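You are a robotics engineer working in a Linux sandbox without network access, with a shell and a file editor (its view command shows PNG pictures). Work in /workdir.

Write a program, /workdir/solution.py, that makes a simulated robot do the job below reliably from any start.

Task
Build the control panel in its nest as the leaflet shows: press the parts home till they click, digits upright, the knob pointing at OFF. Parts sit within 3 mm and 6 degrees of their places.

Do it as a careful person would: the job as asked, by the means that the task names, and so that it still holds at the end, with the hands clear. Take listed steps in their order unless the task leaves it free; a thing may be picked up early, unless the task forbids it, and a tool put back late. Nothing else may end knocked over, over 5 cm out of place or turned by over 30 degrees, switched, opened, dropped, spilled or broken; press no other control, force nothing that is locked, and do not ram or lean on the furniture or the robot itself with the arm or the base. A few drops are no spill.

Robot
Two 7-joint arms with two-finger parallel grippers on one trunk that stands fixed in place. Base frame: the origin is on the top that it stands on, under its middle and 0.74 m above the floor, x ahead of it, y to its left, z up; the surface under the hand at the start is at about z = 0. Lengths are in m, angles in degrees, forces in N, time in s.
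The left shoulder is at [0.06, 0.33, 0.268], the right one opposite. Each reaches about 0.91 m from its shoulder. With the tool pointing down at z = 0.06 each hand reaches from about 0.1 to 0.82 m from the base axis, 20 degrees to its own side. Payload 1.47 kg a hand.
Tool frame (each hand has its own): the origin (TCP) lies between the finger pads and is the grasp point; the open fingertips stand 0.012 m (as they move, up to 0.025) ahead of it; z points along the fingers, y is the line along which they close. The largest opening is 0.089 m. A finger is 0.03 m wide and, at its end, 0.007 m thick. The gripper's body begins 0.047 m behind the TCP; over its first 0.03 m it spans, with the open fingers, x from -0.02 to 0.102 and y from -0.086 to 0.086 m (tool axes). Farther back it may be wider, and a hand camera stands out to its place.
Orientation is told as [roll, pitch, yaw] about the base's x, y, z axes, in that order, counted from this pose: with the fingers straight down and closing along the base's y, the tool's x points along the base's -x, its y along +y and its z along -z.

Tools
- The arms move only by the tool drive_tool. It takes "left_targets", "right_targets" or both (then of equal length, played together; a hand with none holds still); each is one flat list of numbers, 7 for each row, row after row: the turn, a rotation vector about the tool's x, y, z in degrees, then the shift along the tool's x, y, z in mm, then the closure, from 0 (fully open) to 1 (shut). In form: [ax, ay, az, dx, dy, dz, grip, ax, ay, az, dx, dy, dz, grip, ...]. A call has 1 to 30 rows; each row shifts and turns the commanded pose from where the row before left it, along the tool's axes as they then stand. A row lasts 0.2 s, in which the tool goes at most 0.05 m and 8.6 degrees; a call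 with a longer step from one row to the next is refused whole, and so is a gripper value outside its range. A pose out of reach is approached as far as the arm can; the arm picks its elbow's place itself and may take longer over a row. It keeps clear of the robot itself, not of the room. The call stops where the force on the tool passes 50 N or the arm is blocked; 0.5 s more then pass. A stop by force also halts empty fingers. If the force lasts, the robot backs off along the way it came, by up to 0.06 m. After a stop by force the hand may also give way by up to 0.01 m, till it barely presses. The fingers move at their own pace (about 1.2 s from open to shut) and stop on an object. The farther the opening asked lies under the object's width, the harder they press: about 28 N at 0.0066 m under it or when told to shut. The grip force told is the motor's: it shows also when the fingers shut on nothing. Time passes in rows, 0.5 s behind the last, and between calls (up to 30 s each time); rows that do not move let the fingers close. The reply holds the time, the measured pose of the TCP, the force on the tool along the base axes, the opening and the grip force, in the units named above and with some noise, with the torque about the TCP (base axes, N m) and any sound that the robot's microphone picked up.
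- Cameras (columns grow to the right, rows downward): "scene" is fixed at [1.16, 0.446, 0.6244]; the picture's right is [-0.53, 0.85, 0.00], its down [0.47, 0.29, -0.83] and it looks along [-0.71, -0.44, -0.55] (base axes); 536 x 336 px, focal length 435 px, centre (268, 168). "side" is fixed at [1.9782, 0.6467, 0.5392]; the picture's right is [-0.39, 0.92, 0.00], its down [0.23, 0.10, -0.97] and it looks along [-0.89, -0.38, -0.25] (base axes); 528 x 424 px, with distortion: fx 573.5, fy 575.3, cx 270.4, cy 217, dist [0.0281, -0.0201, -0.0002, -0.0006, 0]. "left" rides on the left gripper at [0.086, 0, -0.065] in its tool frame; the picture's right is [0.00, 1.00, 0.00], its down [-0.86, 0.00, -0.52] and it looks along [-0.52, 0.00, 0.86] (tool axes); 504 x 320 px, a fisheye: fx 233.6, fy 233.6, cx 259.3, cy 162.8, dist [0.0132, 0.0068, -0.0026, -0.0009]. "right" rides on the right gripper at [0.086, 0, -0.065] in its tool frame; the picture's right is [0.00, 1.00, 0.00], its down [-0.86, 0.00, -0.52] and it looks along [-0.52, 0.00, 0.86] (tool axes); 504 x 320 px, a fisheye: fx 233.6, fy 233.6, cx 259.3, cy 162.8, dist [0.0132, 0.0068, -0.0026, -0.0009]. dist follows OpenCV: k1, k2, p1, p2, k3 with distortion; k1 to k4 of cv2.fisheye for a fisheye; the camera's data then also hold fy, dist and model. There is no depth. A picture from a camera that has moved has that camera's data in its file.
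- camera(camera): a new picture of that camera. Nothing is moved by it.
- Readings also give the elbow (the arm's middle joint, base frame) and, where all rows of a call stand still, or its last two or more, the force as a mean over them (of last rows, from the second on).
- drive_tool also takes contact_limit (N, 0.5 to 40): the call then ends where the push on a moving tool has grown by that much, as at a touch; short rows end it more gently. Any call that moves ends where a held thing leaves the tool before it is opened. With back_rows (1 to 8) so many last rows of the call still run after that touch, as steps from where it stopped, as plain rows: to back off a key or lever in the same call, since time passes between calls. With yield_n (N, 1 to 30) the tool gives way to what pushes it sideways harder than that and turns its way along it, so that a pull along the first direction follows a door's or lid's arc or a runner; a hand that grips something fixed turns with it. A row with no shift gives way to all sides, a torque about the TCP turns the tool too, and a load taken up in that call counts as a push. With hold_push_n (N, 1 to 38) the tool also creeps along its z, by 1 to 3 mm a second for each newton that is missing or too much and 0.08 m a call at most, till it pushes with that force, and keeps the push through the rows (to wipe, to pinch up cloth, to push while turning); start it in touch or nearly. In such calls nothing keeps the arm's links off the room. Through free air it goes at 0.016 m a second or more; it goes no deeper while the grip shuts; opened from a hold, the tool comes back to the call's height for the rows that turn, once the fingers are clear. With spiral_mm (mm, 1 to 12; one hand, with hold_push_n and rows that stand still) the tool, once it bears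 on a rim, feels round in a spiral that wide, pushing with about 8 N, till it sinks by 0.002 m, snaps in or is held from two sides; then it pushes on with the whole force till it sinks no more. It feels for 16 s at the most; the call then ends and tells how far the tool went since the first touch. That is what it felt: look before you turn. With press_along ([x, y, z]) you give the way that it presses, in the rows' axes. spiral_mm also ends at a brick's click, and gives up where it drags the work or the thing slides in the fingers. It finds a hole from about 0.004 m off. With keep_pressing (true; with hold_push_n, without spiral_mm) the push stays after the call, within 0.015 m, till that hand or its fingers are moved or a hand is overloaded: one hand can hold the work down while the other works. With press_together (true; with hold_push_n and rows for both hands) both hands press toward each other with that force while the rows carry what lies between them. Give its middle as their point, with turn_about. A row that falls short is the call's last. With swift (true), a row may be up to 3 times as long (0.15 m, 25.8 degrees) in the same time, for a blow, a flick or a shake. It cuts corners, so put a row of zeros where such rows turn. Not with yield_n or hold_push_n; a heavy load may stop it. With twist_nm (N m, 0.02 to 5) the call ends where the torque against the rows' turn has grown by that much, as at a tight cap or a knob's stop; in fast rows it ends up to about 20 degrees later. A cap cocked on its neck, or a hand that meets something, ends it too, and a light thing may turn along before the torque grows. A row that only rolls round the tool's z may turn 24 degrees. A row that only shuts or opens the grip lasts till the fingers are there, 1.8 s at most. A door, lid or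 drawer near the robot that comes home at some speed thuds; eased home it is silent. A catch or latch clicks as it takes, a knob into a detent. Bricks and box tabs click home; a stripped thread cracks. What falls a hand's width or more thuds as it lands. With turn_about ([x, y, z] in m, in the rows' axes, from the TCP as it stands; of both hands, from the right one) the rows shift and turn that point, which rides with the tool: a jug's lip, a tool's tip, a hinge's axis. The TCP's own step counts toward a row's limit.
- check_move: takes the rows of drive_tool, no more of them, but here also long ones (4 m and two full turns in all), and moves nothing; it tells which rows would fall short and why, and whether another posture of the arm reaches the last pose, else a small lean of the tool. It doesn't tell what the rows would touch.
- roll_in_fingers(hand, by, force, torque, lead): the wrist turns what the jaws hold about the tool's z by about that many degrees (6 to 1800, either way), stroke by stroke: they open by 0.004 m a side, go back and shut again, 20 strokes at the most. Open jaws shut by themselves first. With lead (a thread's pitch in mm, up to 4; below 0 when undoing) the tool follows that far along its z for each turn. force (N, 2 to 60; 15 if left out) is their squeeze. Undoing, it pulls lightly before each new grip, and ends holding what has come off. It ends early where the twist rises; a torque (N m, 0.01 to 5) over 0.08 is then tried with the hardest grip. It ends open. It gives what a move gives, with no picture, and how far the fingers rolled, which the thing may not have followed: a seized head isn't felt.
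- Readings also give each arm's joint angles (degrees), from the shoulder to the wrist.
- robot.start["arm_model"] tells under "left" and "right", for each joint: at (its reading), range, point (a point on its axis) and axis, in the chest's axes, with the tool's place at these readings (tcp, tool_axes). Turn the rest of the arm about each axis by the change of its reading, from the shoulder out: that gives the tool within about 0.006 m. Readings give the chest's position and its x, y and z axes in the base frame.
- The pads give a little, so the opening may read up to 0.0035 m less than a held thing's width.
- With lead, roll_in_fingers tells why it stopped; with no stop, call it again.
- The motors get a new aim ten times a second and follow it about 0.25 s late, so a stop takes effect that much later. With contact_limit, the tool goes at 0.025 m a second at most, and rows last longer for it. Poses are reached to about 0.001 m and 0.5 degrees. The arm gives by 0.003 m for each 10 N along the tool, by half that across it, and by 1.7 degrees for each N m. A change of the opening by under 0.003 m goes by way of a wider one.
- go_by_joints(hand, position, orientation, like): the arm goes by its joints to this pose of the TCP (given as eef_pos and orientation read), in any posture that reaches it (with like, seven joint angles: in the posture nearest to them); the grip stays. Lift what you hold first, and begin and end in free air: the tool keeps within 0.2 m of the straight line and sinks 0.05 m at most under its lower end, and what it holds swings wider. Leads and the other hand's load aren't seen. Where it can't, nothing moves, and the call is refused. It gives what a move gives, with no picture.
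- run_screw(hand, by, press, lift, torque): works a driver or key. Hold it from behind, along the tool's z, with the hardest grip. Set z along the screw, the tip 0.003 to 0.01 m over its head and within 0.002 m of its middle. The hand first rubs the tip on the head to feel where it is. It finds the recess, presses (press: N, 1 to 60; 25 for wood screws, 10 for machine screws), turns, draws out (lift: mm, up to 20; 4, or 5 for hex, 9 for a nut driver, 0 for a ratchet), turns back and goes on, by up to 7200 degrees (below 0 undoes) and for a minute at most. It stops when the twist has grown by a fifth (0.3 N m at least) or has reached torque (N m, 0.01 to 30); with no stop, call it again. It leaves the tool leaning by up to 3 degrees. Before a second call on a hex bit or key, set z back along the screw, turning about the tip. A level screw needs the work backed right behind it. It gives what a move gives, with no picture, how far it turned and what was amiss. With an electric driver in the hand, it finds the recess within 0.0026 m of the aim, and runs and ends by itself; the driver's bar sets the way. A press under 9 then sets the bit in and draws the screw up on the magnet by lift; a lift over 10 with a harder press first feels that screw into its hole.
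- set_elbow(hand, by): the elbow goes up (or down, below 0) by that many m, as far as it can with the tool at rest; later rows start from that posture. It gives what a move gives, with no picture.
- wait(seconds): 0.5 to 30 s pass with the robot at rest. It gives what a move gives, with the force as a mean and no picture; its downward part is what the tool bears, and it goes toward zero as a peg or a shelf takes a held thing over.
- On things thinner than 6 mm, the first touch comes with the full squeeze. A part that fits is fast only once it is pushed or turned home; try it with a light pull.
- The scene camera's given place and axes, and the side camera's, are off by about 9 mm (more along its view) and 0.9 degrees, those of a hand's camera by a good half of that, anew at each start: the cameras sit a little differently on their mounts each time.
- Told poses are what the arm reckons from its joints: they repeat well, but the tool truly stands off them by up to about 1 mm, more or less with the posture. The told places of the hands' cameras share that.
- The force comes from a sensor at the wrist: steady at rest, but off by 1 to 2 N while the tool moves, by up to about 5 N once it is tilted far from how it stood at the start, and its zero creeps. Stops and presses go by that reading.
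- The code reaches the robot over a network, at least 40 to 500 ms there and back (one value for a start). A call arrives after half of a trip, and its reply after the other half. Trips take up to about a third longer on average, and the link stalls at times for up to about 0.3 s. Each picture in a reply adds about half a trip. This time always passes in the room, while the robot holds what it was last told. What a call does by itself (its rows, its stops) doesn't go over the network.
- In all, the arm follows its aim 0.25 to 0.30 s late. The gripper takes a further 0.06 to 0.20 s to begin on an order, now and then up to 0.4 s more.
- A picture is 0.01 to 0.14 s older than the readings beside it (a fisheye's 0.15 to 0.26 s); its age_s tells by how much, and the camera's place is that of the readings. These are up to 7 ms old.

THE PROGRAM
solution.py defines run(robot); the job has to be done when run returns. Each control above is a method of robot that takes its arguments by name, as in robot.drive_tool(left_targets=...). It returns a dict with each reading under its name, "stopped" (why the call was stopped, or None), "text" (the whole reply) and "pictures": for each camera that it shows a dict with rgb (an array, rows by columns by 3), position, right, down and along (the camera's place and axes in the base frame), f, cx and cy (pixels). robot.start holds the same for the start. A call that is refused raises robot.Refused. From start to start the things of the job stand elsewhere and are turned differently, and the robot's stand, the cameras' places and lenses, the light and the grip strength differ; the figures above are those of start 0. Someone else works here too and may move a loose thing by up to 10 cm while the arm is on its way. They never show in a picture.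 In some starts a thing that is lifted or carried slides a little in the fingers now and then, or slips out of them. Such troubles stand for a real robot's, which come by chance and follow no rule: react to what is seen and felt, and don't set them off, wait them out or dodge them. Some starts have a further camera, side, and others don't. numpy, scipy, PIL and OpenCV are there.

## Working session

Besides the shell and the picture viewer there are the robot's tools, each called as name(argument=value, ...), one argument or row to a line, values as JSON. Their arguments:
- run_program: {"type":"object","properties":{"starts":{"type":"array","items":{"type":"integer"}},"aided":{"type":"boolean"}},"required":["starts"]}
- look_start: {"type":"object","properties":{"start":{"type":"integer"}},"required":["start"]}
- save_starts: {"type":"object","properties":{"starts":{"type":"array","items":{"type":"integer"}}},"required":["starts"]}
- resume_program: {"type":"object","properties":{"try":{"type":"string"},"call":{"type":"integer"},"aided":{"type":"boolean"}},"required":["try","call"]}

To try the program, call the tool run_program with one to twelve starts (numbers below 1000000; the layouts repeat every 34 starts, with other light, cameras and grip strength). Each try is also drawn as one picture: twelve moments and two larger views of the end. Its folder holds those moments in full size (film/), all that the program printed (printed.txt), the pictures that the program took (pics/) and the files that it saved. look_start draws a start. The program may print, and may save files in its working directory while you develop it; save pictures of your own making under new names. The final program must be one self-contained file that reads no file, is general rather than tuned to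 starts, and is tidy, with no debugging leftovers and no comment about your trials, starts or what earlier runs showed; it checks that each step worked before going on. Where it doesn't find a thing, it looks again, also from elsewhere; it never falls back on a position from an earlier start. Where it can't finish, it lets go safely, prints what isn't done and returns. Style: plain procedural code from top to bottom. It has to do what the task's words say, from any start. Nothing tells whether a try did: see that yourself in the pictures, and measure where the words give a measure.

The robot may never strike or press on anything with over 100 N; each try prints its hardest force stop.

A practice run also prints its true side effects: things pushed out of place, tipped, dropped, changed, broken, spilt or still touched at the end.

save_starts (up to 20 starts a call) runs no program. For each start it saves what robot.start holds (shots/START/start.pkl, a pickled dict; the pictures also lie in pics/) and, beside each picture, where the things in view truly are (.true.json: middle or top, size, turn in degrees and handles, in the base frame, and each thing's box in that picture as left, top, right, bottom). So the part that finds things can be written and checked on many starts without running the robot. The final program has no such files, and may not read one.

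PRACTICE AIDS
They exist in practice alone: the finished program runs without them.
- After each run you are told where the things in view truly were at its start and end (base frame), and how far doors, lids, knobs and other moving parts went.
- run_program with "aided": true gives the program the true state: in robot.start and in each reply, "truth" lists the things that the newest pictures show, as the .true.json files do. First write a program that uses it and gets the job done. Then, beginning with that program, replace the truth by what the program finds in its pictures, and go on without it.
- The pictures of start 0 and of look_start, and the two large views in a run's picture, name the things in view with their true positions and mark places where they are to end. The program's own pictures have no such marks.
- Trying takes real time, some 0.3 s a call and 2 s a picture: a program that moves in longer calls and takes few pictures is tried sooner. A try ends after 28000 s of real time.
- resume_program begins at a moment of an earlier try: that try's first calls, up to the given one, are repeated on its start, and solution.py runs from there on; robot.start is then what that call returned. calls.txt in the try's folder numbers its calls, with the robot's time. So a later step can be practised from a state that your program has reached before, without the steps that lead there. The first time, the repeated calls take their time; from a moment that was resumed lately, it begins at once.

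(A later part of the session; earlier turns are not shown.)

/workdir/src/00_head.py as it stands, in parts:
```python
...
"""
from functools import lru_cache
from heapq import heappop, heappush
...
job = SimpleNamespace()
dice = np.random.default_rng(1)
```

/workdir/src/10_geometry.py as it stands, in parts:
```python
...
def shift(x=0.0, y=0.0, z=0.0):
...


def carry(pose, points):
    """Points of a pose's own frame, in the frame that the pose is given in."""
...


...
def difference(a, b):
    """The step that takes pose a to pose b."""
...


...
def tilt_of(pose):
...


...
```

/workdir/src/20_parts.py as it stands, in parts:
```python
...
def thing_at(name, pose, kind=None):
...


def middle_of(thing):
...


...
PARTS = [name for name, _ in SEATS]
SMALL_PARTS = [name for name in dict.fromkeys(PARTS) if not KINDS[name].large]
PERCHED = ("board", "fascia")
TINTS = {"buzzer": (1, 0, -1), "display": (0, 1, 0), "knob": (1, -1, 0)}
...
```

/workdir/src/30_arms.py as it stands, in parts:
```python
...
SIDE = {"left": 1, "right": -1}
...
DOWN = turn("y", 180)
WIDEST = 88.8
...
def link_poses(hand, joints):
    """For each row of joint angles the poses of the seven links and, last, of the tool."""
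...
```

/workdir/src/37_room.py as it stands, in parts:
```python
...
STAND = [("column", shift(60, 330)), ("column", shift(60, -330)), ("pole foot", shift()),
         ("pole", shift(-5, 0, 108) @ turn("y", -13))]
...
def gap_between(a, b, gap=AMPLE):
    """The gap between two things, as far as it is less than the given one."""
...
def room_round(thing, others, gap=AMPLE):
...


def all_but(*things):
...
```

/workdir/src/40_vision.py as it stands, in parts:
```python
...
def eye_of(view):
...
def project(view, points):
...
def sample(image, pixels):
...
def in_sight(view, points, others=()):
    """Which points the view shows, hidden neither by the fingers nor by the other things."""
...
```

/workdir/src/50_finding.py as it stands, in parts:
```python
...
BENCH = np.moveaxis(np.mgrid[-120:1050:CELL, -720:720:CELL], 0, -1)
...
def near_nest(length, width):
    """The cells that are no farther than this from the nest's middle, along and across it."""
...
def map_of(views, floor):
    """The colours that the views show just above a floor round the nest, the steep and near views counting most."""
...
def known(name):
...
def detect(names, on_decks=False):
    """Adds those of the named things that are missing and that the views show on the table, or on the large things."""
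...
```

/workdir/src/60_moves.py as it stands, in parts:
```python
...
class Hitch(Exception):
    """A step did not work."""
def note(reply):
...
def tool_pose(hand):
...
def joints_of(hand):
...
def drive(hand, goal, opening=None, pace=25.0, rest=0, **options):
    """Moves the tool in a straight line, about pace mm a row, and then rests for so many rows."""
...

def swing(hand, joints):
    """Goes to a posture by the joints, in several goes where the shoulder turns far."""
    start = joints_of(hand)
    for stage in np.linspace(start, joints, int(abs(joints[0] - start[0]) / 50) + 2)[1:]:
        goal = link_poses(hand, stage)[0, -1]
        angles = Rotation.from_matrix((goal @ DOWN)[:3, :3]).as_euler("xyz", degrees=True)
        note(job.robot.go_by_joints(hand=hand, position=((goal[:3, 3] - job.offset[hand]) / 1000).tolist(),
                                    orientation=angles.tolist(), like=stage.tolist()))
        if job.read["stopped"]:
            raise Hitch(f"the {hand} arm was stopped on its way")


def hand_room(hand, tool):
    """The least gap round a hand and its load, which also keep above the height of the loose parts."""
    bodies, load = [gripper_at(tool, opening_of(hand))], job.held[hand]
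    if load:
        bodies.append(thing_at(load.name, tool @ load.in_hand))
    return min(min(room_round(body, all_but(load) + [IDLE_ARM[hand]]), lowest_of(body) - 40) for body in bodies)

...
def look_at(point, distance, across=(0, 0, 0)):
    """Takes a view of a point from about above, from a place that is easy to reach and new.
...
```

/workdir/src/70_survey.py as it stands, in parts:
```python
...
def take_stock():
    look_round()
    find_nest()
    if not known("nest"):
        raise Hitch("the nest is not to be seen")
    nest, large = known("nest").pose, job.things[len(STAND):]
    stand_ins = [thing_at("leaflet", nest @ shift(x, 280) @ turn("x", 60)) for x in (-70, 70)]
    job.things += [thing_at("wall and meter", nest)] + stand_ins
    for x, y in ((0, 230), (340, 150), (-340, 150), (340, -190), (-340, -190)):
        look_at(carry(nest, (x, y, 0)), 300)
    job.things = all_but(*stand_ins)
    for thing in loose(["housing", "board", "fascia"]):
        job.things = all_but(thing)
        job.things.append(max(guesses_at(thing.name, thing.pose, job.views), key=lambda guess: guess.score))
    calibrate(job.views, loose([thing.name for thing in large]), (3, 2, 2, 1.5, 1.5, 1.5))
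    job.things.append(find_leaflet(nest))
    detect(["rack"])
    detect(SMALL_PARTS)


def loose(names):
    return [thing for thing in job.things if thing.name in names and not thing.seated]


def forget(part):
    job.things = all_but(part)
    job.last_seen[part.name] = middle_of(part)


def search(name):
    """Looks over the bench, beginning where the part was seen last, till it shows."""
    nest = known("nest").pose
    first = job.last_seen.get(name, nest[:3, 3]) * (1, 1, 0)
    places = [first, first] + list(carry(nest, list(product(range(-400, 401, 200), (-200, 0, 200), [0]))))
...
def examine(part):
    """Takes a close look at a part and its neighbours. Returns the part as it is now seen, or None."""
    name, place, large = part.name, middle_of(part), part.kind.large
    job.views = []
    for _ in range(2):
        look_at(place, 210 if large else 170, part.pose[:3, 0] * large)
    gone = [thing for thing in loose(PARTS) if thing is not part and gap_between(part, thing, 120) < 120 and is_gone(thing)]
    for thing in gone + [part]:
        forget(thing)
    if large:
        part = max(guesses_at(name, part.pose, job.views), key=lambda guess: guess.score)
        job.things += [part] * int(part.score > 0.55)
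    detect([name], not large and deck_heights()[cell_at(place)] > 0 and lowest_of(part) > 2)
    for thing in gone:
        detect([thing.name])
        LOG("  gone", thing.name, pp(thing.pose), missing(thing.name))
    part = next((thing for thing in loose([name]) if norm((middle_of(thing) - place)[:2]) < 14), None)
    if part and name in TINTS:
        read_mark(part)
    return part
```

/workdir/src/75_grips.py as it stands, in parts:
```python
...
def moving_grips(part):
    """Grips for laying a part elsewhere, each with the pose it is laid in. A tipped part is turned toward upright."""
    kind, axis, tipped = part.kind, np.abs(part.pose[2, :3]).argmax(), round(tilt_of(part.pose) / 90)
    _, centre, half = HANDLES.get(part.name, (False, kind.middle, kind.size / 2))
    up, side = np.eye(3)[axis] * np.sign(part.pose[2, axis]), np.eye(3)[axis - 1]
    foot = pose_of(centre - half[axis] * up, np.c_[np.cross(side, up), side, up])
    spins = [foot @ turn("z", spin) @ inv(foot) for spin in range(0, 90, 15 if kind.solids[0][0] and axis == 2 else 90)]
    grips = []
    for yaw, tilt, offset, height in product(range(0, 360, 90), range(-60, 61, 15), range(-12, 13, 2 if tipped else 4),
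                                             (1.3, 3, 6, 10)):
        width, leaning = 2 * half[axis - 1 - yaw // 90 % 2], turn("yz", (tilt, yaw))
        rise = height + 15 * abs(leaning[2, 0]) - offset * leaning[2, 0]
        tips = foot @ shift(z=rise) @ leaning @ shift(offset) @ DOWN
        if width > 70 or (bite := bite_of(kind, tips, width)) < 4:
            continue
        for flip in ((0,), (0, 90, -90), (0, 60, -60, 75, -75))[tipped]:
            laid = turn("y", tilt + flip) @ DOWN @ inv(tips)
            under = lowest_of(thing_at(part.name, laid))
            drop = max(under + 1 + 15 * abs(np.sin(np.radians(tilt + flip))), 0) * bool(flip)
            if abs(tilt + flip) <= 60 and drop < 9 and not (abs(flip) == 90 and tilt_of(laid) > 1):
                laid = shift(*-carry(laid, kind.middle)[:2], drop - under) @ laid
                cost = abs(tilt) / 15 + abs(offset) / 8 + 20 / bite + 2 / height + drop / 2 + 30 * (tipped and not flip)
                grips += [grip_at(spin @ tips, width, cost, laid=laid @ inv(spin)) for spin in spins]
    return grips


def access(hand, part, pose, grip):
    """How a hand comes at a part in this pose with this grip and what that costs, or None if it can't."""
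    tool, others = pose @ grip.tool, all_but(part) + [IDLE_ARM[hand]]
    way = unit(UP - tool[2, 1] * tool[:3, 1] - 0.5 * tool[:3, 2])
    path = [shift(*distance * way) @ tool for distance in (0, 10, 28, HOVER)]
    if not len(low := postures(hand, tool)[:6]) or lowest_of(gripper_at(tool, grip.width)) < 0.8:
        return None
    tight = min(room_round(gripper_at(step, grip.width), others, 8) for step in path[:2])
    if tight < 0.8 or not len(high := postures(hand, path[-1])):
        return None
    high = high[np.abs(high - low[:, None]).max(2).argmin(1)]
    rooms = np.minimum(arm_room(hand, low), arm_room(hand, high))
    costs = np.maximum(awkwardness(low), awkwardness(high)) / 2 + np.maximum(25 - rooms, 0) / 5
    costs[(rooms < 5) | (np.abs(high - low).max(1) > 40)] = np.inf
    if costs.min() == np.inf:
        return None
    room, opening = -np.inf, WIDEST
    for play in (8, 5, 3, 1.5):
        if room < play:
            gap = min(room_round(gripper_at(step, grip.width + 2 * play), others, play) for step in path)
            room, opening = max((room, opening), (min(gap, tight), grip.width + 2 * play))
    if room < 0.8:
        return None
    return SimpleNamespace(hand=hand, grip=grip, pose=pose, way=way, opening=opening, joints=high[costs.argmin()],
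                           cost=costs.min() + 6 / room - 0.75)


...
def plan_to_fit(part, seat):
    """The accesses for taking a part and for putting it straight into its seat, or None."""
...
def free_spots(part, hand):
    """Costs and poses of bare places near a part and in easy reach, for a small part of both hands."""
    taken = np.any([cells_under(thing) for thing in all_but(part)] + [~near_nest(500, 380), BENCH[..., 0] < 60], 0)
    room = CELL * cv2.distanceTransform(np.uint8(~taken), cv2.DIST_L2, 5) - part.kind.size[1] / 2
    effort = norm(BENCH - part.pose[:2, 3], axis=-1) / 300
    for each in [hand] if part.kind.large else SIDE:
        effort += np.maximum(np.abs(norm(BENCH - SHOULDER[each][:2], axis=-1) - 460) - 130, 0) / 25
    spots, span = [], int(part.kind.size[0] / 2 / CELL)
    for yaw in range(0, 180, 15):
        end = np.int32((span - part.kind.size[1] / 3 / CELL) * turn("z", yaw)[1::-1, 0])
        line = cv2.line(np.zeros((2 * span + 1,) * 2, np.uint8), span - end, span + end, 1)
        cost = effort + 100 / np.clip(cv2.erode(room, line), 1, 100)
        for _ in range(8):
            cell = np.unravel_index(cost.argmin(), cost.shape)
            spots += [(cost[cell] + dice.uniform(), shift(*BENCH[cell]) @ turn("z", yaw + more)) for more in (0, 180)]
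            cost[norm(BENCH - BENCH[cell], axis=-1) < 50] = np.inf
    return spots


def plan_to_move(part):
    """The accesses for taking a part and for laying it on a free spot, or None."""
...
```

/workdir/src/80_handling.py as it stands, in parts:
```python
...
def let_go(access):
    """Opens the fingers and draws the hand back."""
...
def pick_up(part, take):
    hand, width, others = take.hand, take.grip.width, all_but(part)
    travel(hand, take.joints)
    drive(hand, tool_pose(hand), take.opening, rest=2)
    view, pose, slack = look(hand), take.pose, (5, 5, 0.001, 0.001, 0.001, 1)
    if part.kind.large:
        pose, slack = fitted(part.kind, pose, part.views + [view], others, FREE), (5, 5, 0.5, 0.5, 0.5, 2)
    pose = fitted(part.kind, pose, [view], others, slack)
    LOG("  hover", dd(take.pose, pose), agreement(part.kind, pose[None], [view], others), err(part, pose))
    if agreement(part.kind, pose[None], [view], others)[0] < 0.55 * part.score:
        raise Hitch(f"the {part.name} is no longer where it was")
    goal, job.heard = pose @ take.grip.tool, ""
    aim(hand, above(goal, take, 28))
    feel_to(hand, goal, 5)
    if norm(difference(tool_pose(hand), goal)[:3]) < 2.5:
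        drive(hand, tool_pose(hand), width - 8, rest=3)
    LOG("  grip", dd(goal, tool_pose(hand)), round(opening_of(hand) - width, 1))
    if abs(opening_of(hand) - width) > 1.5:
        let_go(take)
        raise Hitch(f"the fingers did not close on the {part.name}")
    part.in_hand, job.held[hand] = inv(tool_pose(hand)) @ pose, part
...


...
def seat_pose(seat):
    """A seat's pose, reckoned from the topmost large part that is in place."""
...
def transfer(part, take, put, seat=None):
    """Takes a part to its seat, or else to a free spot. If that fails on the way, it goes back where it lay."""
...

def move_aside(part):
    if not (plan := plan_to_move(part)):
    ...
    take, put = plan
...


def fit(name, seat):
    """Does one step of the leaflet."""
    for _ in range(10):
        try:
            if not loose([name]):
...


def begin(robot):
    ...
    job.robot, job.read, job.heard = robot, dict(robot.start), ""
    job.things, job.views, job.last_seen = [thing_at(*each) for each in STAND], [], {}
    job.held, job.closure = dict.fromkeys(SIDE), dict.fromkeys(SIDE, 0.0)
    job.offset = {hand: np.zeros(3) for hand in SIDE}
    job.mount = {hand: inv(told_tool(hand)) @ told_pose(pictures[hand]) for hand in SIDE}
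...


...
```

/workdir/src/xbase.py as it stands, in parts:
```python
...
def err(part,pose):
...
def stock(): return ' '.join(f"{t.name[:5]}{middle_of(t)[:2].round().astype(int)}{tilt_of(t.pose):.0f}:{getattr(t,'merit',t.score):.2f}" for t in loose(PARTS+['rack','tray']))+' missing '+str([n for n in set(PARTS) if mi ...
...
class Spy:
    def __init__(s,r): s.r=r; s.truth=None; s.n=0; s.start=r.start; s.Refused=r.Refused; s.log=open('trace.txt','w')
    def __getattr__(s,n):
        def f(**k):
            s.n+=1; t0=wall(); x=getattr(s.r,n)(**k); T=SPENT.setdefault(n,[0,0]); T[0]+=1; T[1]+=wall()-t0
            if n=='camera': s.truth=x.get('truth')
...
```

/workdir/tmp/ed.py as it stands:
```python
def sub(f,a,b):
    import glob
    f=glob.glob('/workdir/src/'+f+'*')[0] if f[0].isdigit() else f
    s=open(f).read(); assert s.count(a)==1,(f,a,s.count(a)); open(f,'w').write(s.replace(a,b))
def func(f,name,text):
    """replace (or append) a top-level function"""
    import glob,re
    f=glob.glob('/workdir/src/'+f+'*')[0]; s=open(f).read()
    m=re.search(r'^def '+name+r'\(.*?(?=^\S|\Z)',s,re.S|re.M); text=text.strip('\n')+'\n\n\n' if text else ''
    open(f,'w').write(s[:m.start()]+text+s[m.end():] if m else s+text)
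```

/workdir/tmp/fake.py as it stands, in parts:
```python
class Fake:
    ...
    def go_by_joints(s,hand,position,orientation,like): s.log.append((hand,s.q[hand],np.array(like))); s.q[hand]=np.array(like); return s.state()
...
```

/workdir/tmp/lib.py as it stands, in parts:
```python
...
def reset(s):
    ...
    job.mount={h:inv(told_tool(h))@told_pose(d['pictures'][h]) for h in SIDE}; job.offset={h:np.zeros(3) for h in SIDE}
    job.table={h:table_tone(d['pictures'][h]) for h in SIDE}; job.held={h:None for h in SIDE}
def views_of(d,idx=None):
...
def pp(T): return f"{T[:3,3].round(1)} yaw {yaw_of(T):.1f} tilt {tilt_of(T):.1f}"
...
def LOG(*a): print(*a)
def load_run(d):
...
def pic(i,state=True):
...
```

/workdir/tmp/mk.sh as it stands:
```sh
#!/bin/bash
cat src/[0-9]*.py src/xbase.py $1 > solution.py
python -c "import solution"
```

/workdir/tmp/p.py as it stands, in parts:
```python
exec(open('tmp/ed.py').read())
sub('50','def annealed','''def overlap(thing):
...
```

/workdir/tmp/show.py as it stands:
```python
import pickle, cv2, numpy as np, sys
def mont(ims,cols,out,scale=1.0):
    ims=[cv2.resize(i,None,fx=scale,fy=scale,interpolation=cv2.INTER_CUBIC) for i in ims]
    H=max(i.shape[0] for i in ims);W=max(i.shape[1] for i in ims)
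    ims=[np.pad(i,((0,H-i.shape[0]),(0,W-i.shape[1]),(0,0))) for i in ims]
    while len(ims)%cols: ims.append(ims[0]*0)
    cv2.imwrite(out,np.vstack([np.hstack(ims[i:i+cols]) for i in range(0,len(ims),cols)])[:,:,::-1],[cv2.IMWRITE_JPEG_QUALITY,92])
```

View /workdir/runs/023_start18/film.png

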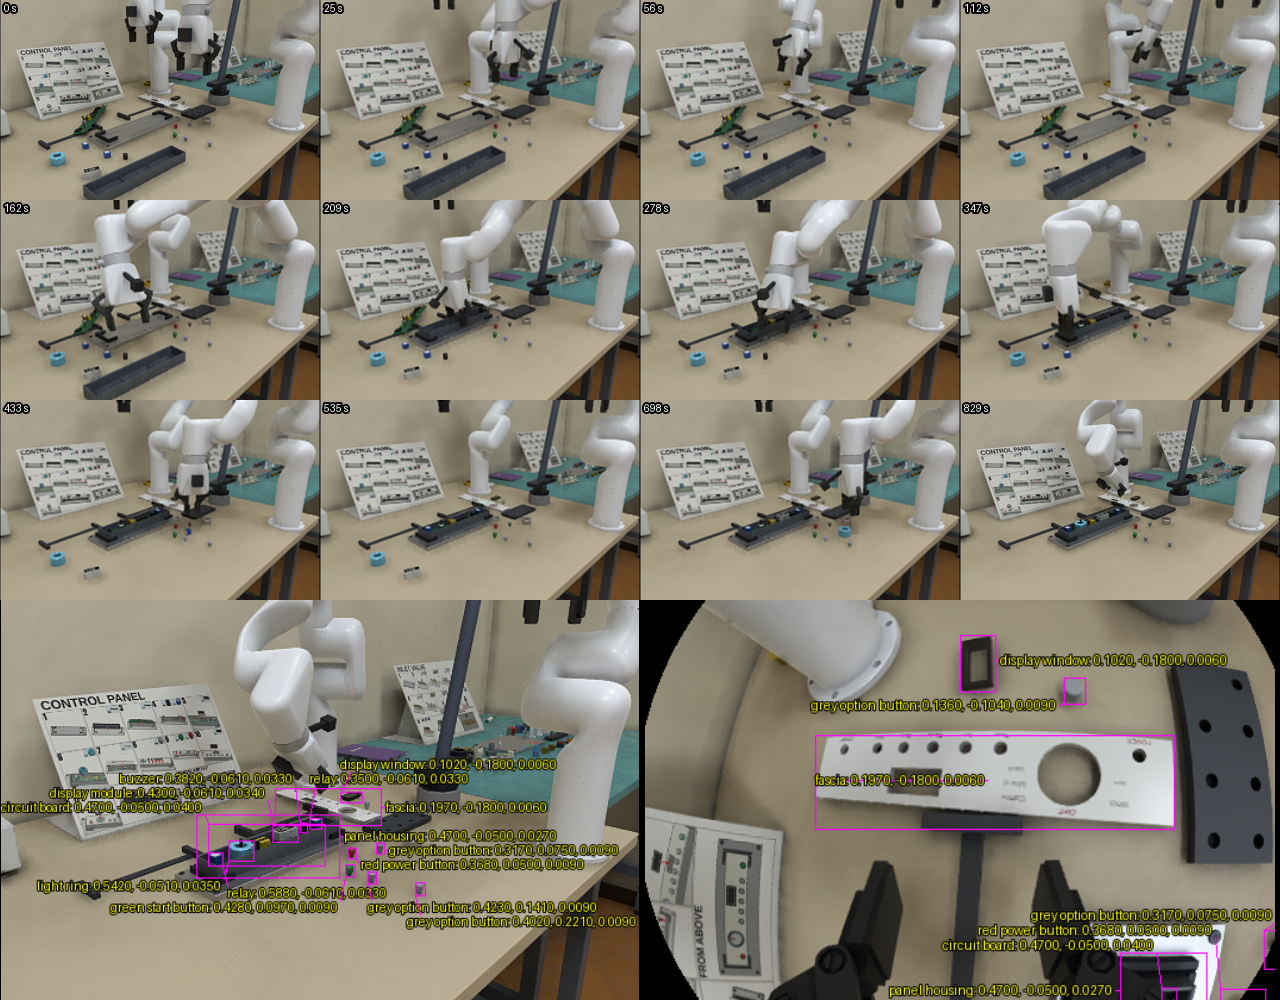

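```bash
cd /workdir; cat >> tmp/lib.py <<'E'

def ortho(views,F,x0,x1,y0,y1,z,sc=1.5):
    x,y=np.meshgrid(np.arange(x0,x1,1/sc),np.arange(y1,y0,-1/sc)); P=carry(F,np.dstack([x,y,0*x+z])); S=0; W=1e-20
    for v in views:
        a=eye_of(v)[:3,3]-P; w=(in_sight(v,P)*(300*a[...,2]/(a**2).sum(-1))**12)[...,None]; S=S+w*sample(v.rgb,project(v,P)); W=W+w
    return np.uint8(np.clip(S/W,0,255))
E
cat > tmp/t.py <<'E'
exec(open('tmp/lib.py').read()); R=[]
for run,idx in (('023_start18',range(30,72,2)),('023_start28',range(80,122,2))):
    load_run(run); V=[pic(i) for i in idx]; im=ortho(V,known('nest').pose,-400,400,30,220,14)
    for x in (-260,-66,66,260): im[::3,int((x+400)*1.5)]=(255,0,255)
    im[150,::3]=(255,0,255); R.append(im)
cv2.imwrite('tmp/a.jpg',np.vstack(R)[...,::-1],[1,92])
E
python tmp/t.py
```

```text
(no output)
```

View /workdir/tmp/a.jpg

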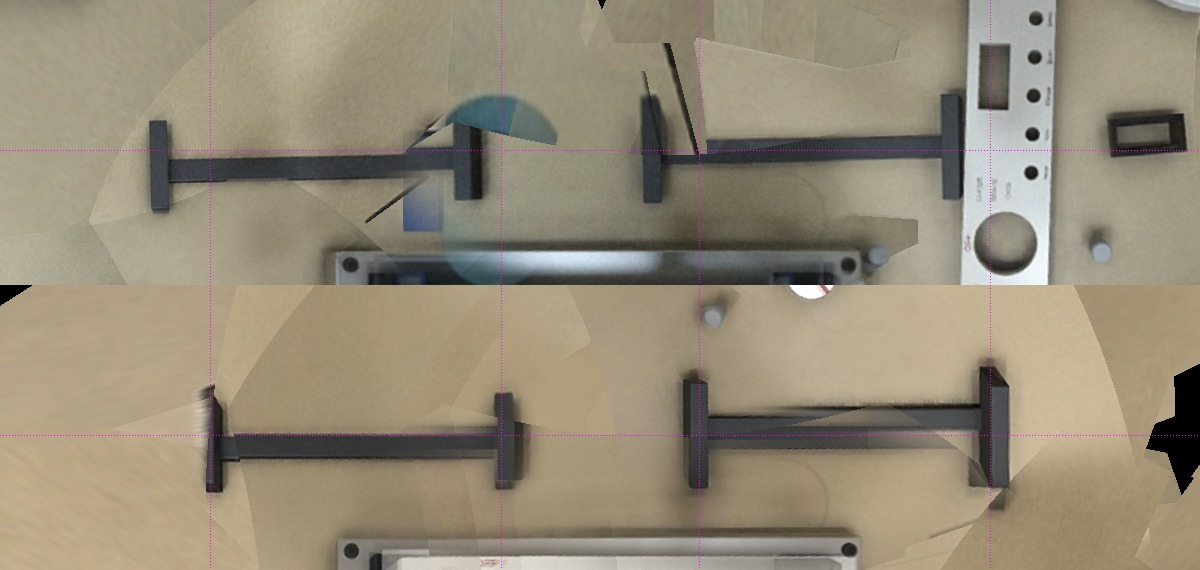

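```bash
cd /workdir; cat > tmp/e1.py <<'E'
exec(open('tmp/ed.py').read())
func('60','swing','''
def swing(hand, joints):
    """Goes to a posture by the joints, in several goes where the shoulder turns far or the robot finds no way."""
    start, goal = joints_of(hand), link_poses(hand, joints)[0, -1]
    angles = Rotation.from_matrix((goal @ DOWN)[:3, :3]).as_euler("xyz", degrees=True)
    reply = None
    if abs(joints[0] - start[0]) < 55:
        with suppress(job.robot.Refused):
            reply = note(job.robot.go_by_joints(hand=hand, position=((goal[:3, 3] - job.offset[hand]) / 1000).tolist(),
                                                orientation=angles.tolist(), like=joints.tolist()))
    if not reply and norm(difference(tool_pose(hand), goal) * (1, 1, 1, 100, 100, 100)) < 90:
        reply = drive(hand, goal)
    if not reply:
        swing(hand, (start + joints) / 2)
        swing(hand, joints)
    elif reply["stopped"]:
        raise Hitch(f"the {hand} arm was stopped on its way")
''')
sub('00','from functools','from contextlib import suppress\nfrom functools')
sub('70','''    detect(SMALL_PARTS)


def loose''','''    detect(SMALL_PARTS)
    job.bare = map_of(job.views, -12)[..., 0] > 0.4


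def restock():
    """Looks at the racks and at what else the large parts have been hiding."""
    job.views = []
    for x in (-260, -120, 120, 260):
        look_at(carry(known("nest").pose, (x, 120, 0)), 260)
    job.things = all_but(*loose(["rack"]))
    detect(["rack"])
    detect(SMALL_PARTS)
    LOG("STOCK", stock())


def loose''')
sub('75','[~near_nest(500, 380), BENCH[..., 0] < 60]','[~job.bare, BENCH[..., 0] < 60]')
sub('75','''    room, opening = -np.inf, WIDEST
''','''    room, opening = -np.inf, WIDEST
    others += [thing_at(part.name, pose)] * int(part.kind.large)
''')
sub('75','''    return SimpleNamespace(hand=hand, grip=grip, pose=pose, way=way, opening=opening, joints=high[costs.argmin()],
                           cost=costs.min() + 6 / room - 0.75)''','''    failures = sum(norm(difference(tool, failed) * (1, 1, 1, 30, 30, 30)) < 15 for failed in job.failed)
    return SimpleNamespace(hand=hand, grip=grip, pose=pose, way=way, opening=opening, joints=high[costs.argmin()],
                           cost=costs.min() + 6 / room - 0.75 + 4 * failures)''')
sub('75','''    for yaw, tilt, offset, height in product(range(0, 360, 90), range(-60, 61, 15), range(-12, 13, 2 if tipped else 4),
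                                             (1.3, 3, 6, 10)):''','''    offsets = range(-60, 61, 20) if half[0] > 100 else range(-12, 13, 2 if tipped else 4)
    for yaw, tilt, offset, height in product(range(0, 360, 90), range(-60, 61, 15), offsets, (1.3, 3, 6, 10)):''')
sub('80','''        let_go(take)
        raise''','''        job.failed.append(goal)
        let_go(take)
        raise''')
func('80','move_aside','')
func('80','fit','''
def in_the_way(part, goal):
    """The loose parts that lie on a part or on its seat."""
    lifted = thing_at(part.name, shift(z=12) @ part.pose)
    return [other for other in loose(PARTS) if other is not part and (
        gap_between(other, goal) < 8 or gap_between(other, lifted) < -1 and middle_of(other)[2] > middle_of(part)[2])]


def fit(name, seat):
    """Does one step of the leaflet. Where the part can't go straight in, it or a neighbour is first laid elsewhere."""
    neighbours = []
    for _ in range(16):
        try:
            if not loose([name]):
                search(name)
            goal = thing_at(name, seat_pose(seat))
            part = max(loose([name]), key=lambda part: room_round(part, all_but(part)) - tilt_of(part.pose) + dice.uniform(0, 5))
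            blockers, neighbours = neighbours or in_the_way(part, goal), []
            part = examine(dice.choice(blockers) if blockers else part)
            LOG(part.name.upper(), pp(part.pose), round(part.score, 2), round(part.crispness, 2), round(getattr(part, "merit", 0), 2), round(job.read["time"]), err(part, part.pose))
            if not blockers and (plan := plan_to_fit(part, goal.pose)):
                return transfer(part, *plan, seat)
            if plan := plan_to_move(part):
                LOG("MOVE", part.name, plan[0].hand, pp(plan[0].pose @ plan[0].grip.tool), "->", pp(plan[1].pose @ plan[1].grip.tool))
                transfer(part, *plan)
            else:
                neighbours = [other for other in loose(PARTS) if other is not part and gap_between(part, other, 45) < 45]
                LOG("HITCH", "stuck", [other.name for other in neighbours])
        except (Hitch, job.robot.Refused) as hitch:
            LOG("HITCH", hitch)
            if any(job.held.values()):
                raise
    raise Hitch(f"the {name} could not be put in")
''')
sub('70','''    if part and name in TINTS:
''','''    if not part:
        raise Hitch(f"the {name} is not where it was")
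    if name in TINTS:
''')
sub('70','as it is now seen, or None.','as it is now seen.')
sub('80','''        fit(name, seat)
''','''        fit(name, seat)
        if name in PERCHED:
            restock()
''')
sub('80','job.last_seen = [thing_at(*each) for each in STAND], [], {}','job.failed, job.last_seen = [thing_at(*each) for each in STAND], [], [], {}')
sub('src/xbase.py',"x=getattr(s.r,n)(**k); T=","x=s.call(n,k); T=")
sub('src/xbase.py',"    def __getattr__(s,n):","""    def call(s,n,k):
        try: return getattr(s.r,n)(**k)
        except s.Refused as e: print(s.n,'REFUSED',n,e,np.round(k.get('like',0)),file=s.log,flush=True); raise
    def __getattr__(s,n):""")
sub('tmp/lib.py',"job.held={h:None for h in SIDE}","job.held={h:None for h in SIDE}; job.failed=[]; job.bare=np.ones(BENCH.shape[:2],bool)")
E
python tmp/e1.py && tmp/mk.sh; cat > tmp/t.py <<'E'
exec(open('tmp/lib.py').read()); R=[]
for run,i,n in (('023_start18',71,'fascia'),('023_start1',23,'board'),('023_start33',31,'buzzer')):
    load_run(run); job.views=[pic(k) for k in range(17)]; pic(17); job.bare=map_of(job.views,-12)[...,0]>0.4; R.append(np.uint8(255*job.bare))
    pic(i); p=loose([n])[0]; t=time.time(); pl=plan_to_move(p); print(time.time()-t,pl and (pl[0].hand,pp(pl[0].grip.tool),pl[0].opening,pp(pl[1].pose)))
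cv2.imwrite('tmp/a.jpg',cv2.resize(np.hstack(R),None,fx=.8,fy=.8))
E
python tmp/t.py
```

```text
0.4322397708892822 ('left', '[-60.    0.   28.5] yaw -0.0 tilt 180.0', np.float64(68.0), '[441. 291.  -6.] yaw 0.0 tilt 0.0')
2.311309576034546 ('right', '[-7.2  8.  34. ] yaw 180.0 tilt 165.0', np.float64(26.0), '[303. 267.   0.] yaw 180.0 tilt 0.0')
9.82292890548706 ('right', '[-3.6  3.6 34. ] yaw 135.0 tilt 165.0', np.float64(20.0), '[399. -87.   0.] yaw 45.0 tilt 0.0')
```

View /workdir/tmp/a.jpg

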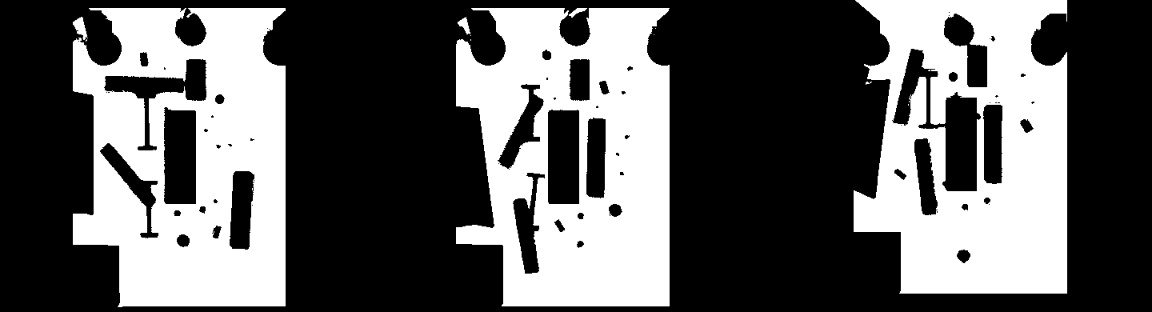

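```bash
cd /workdir; cat > tmp/e1.py <<'E'
exec(open('tmp/ed.py').read())
sub('70','''    job.bare = map_of(job.views, -12)[..., 0] > 0.4


def restock():
    """Looks at the racks and at what else the large parts have been hiding."""
    job.views = []
''','''

def drop_views():
    """Keeps of the views only where they showed the bare table."""
    job.bare |= map_of(job.views, -12)[..., 0] > 0.4
    job.views = []


def restock():
    """Looks at the racks and at what else the large parts have been hiding."""
    drop_views()
''')
sub('70','''    job.views = []
    for _ in range(2):''','''    drop_views()
    for _ in range(2):''')
sub('80','''    job.offset = {''','''    job.bare = np.zeros(BENCH.shape[:2], bool)
    job.offset = {''')
E
python tmp/e1.py && tmp/mk.sh; cat > tmp/t.py <<'E'
exec(open('tmp/lib.py').read()); load_run('023_start18'); pic(30); job.views=[]; drop_views(); print('ok')
E
python tmp/t.py
```

```text
ok
```

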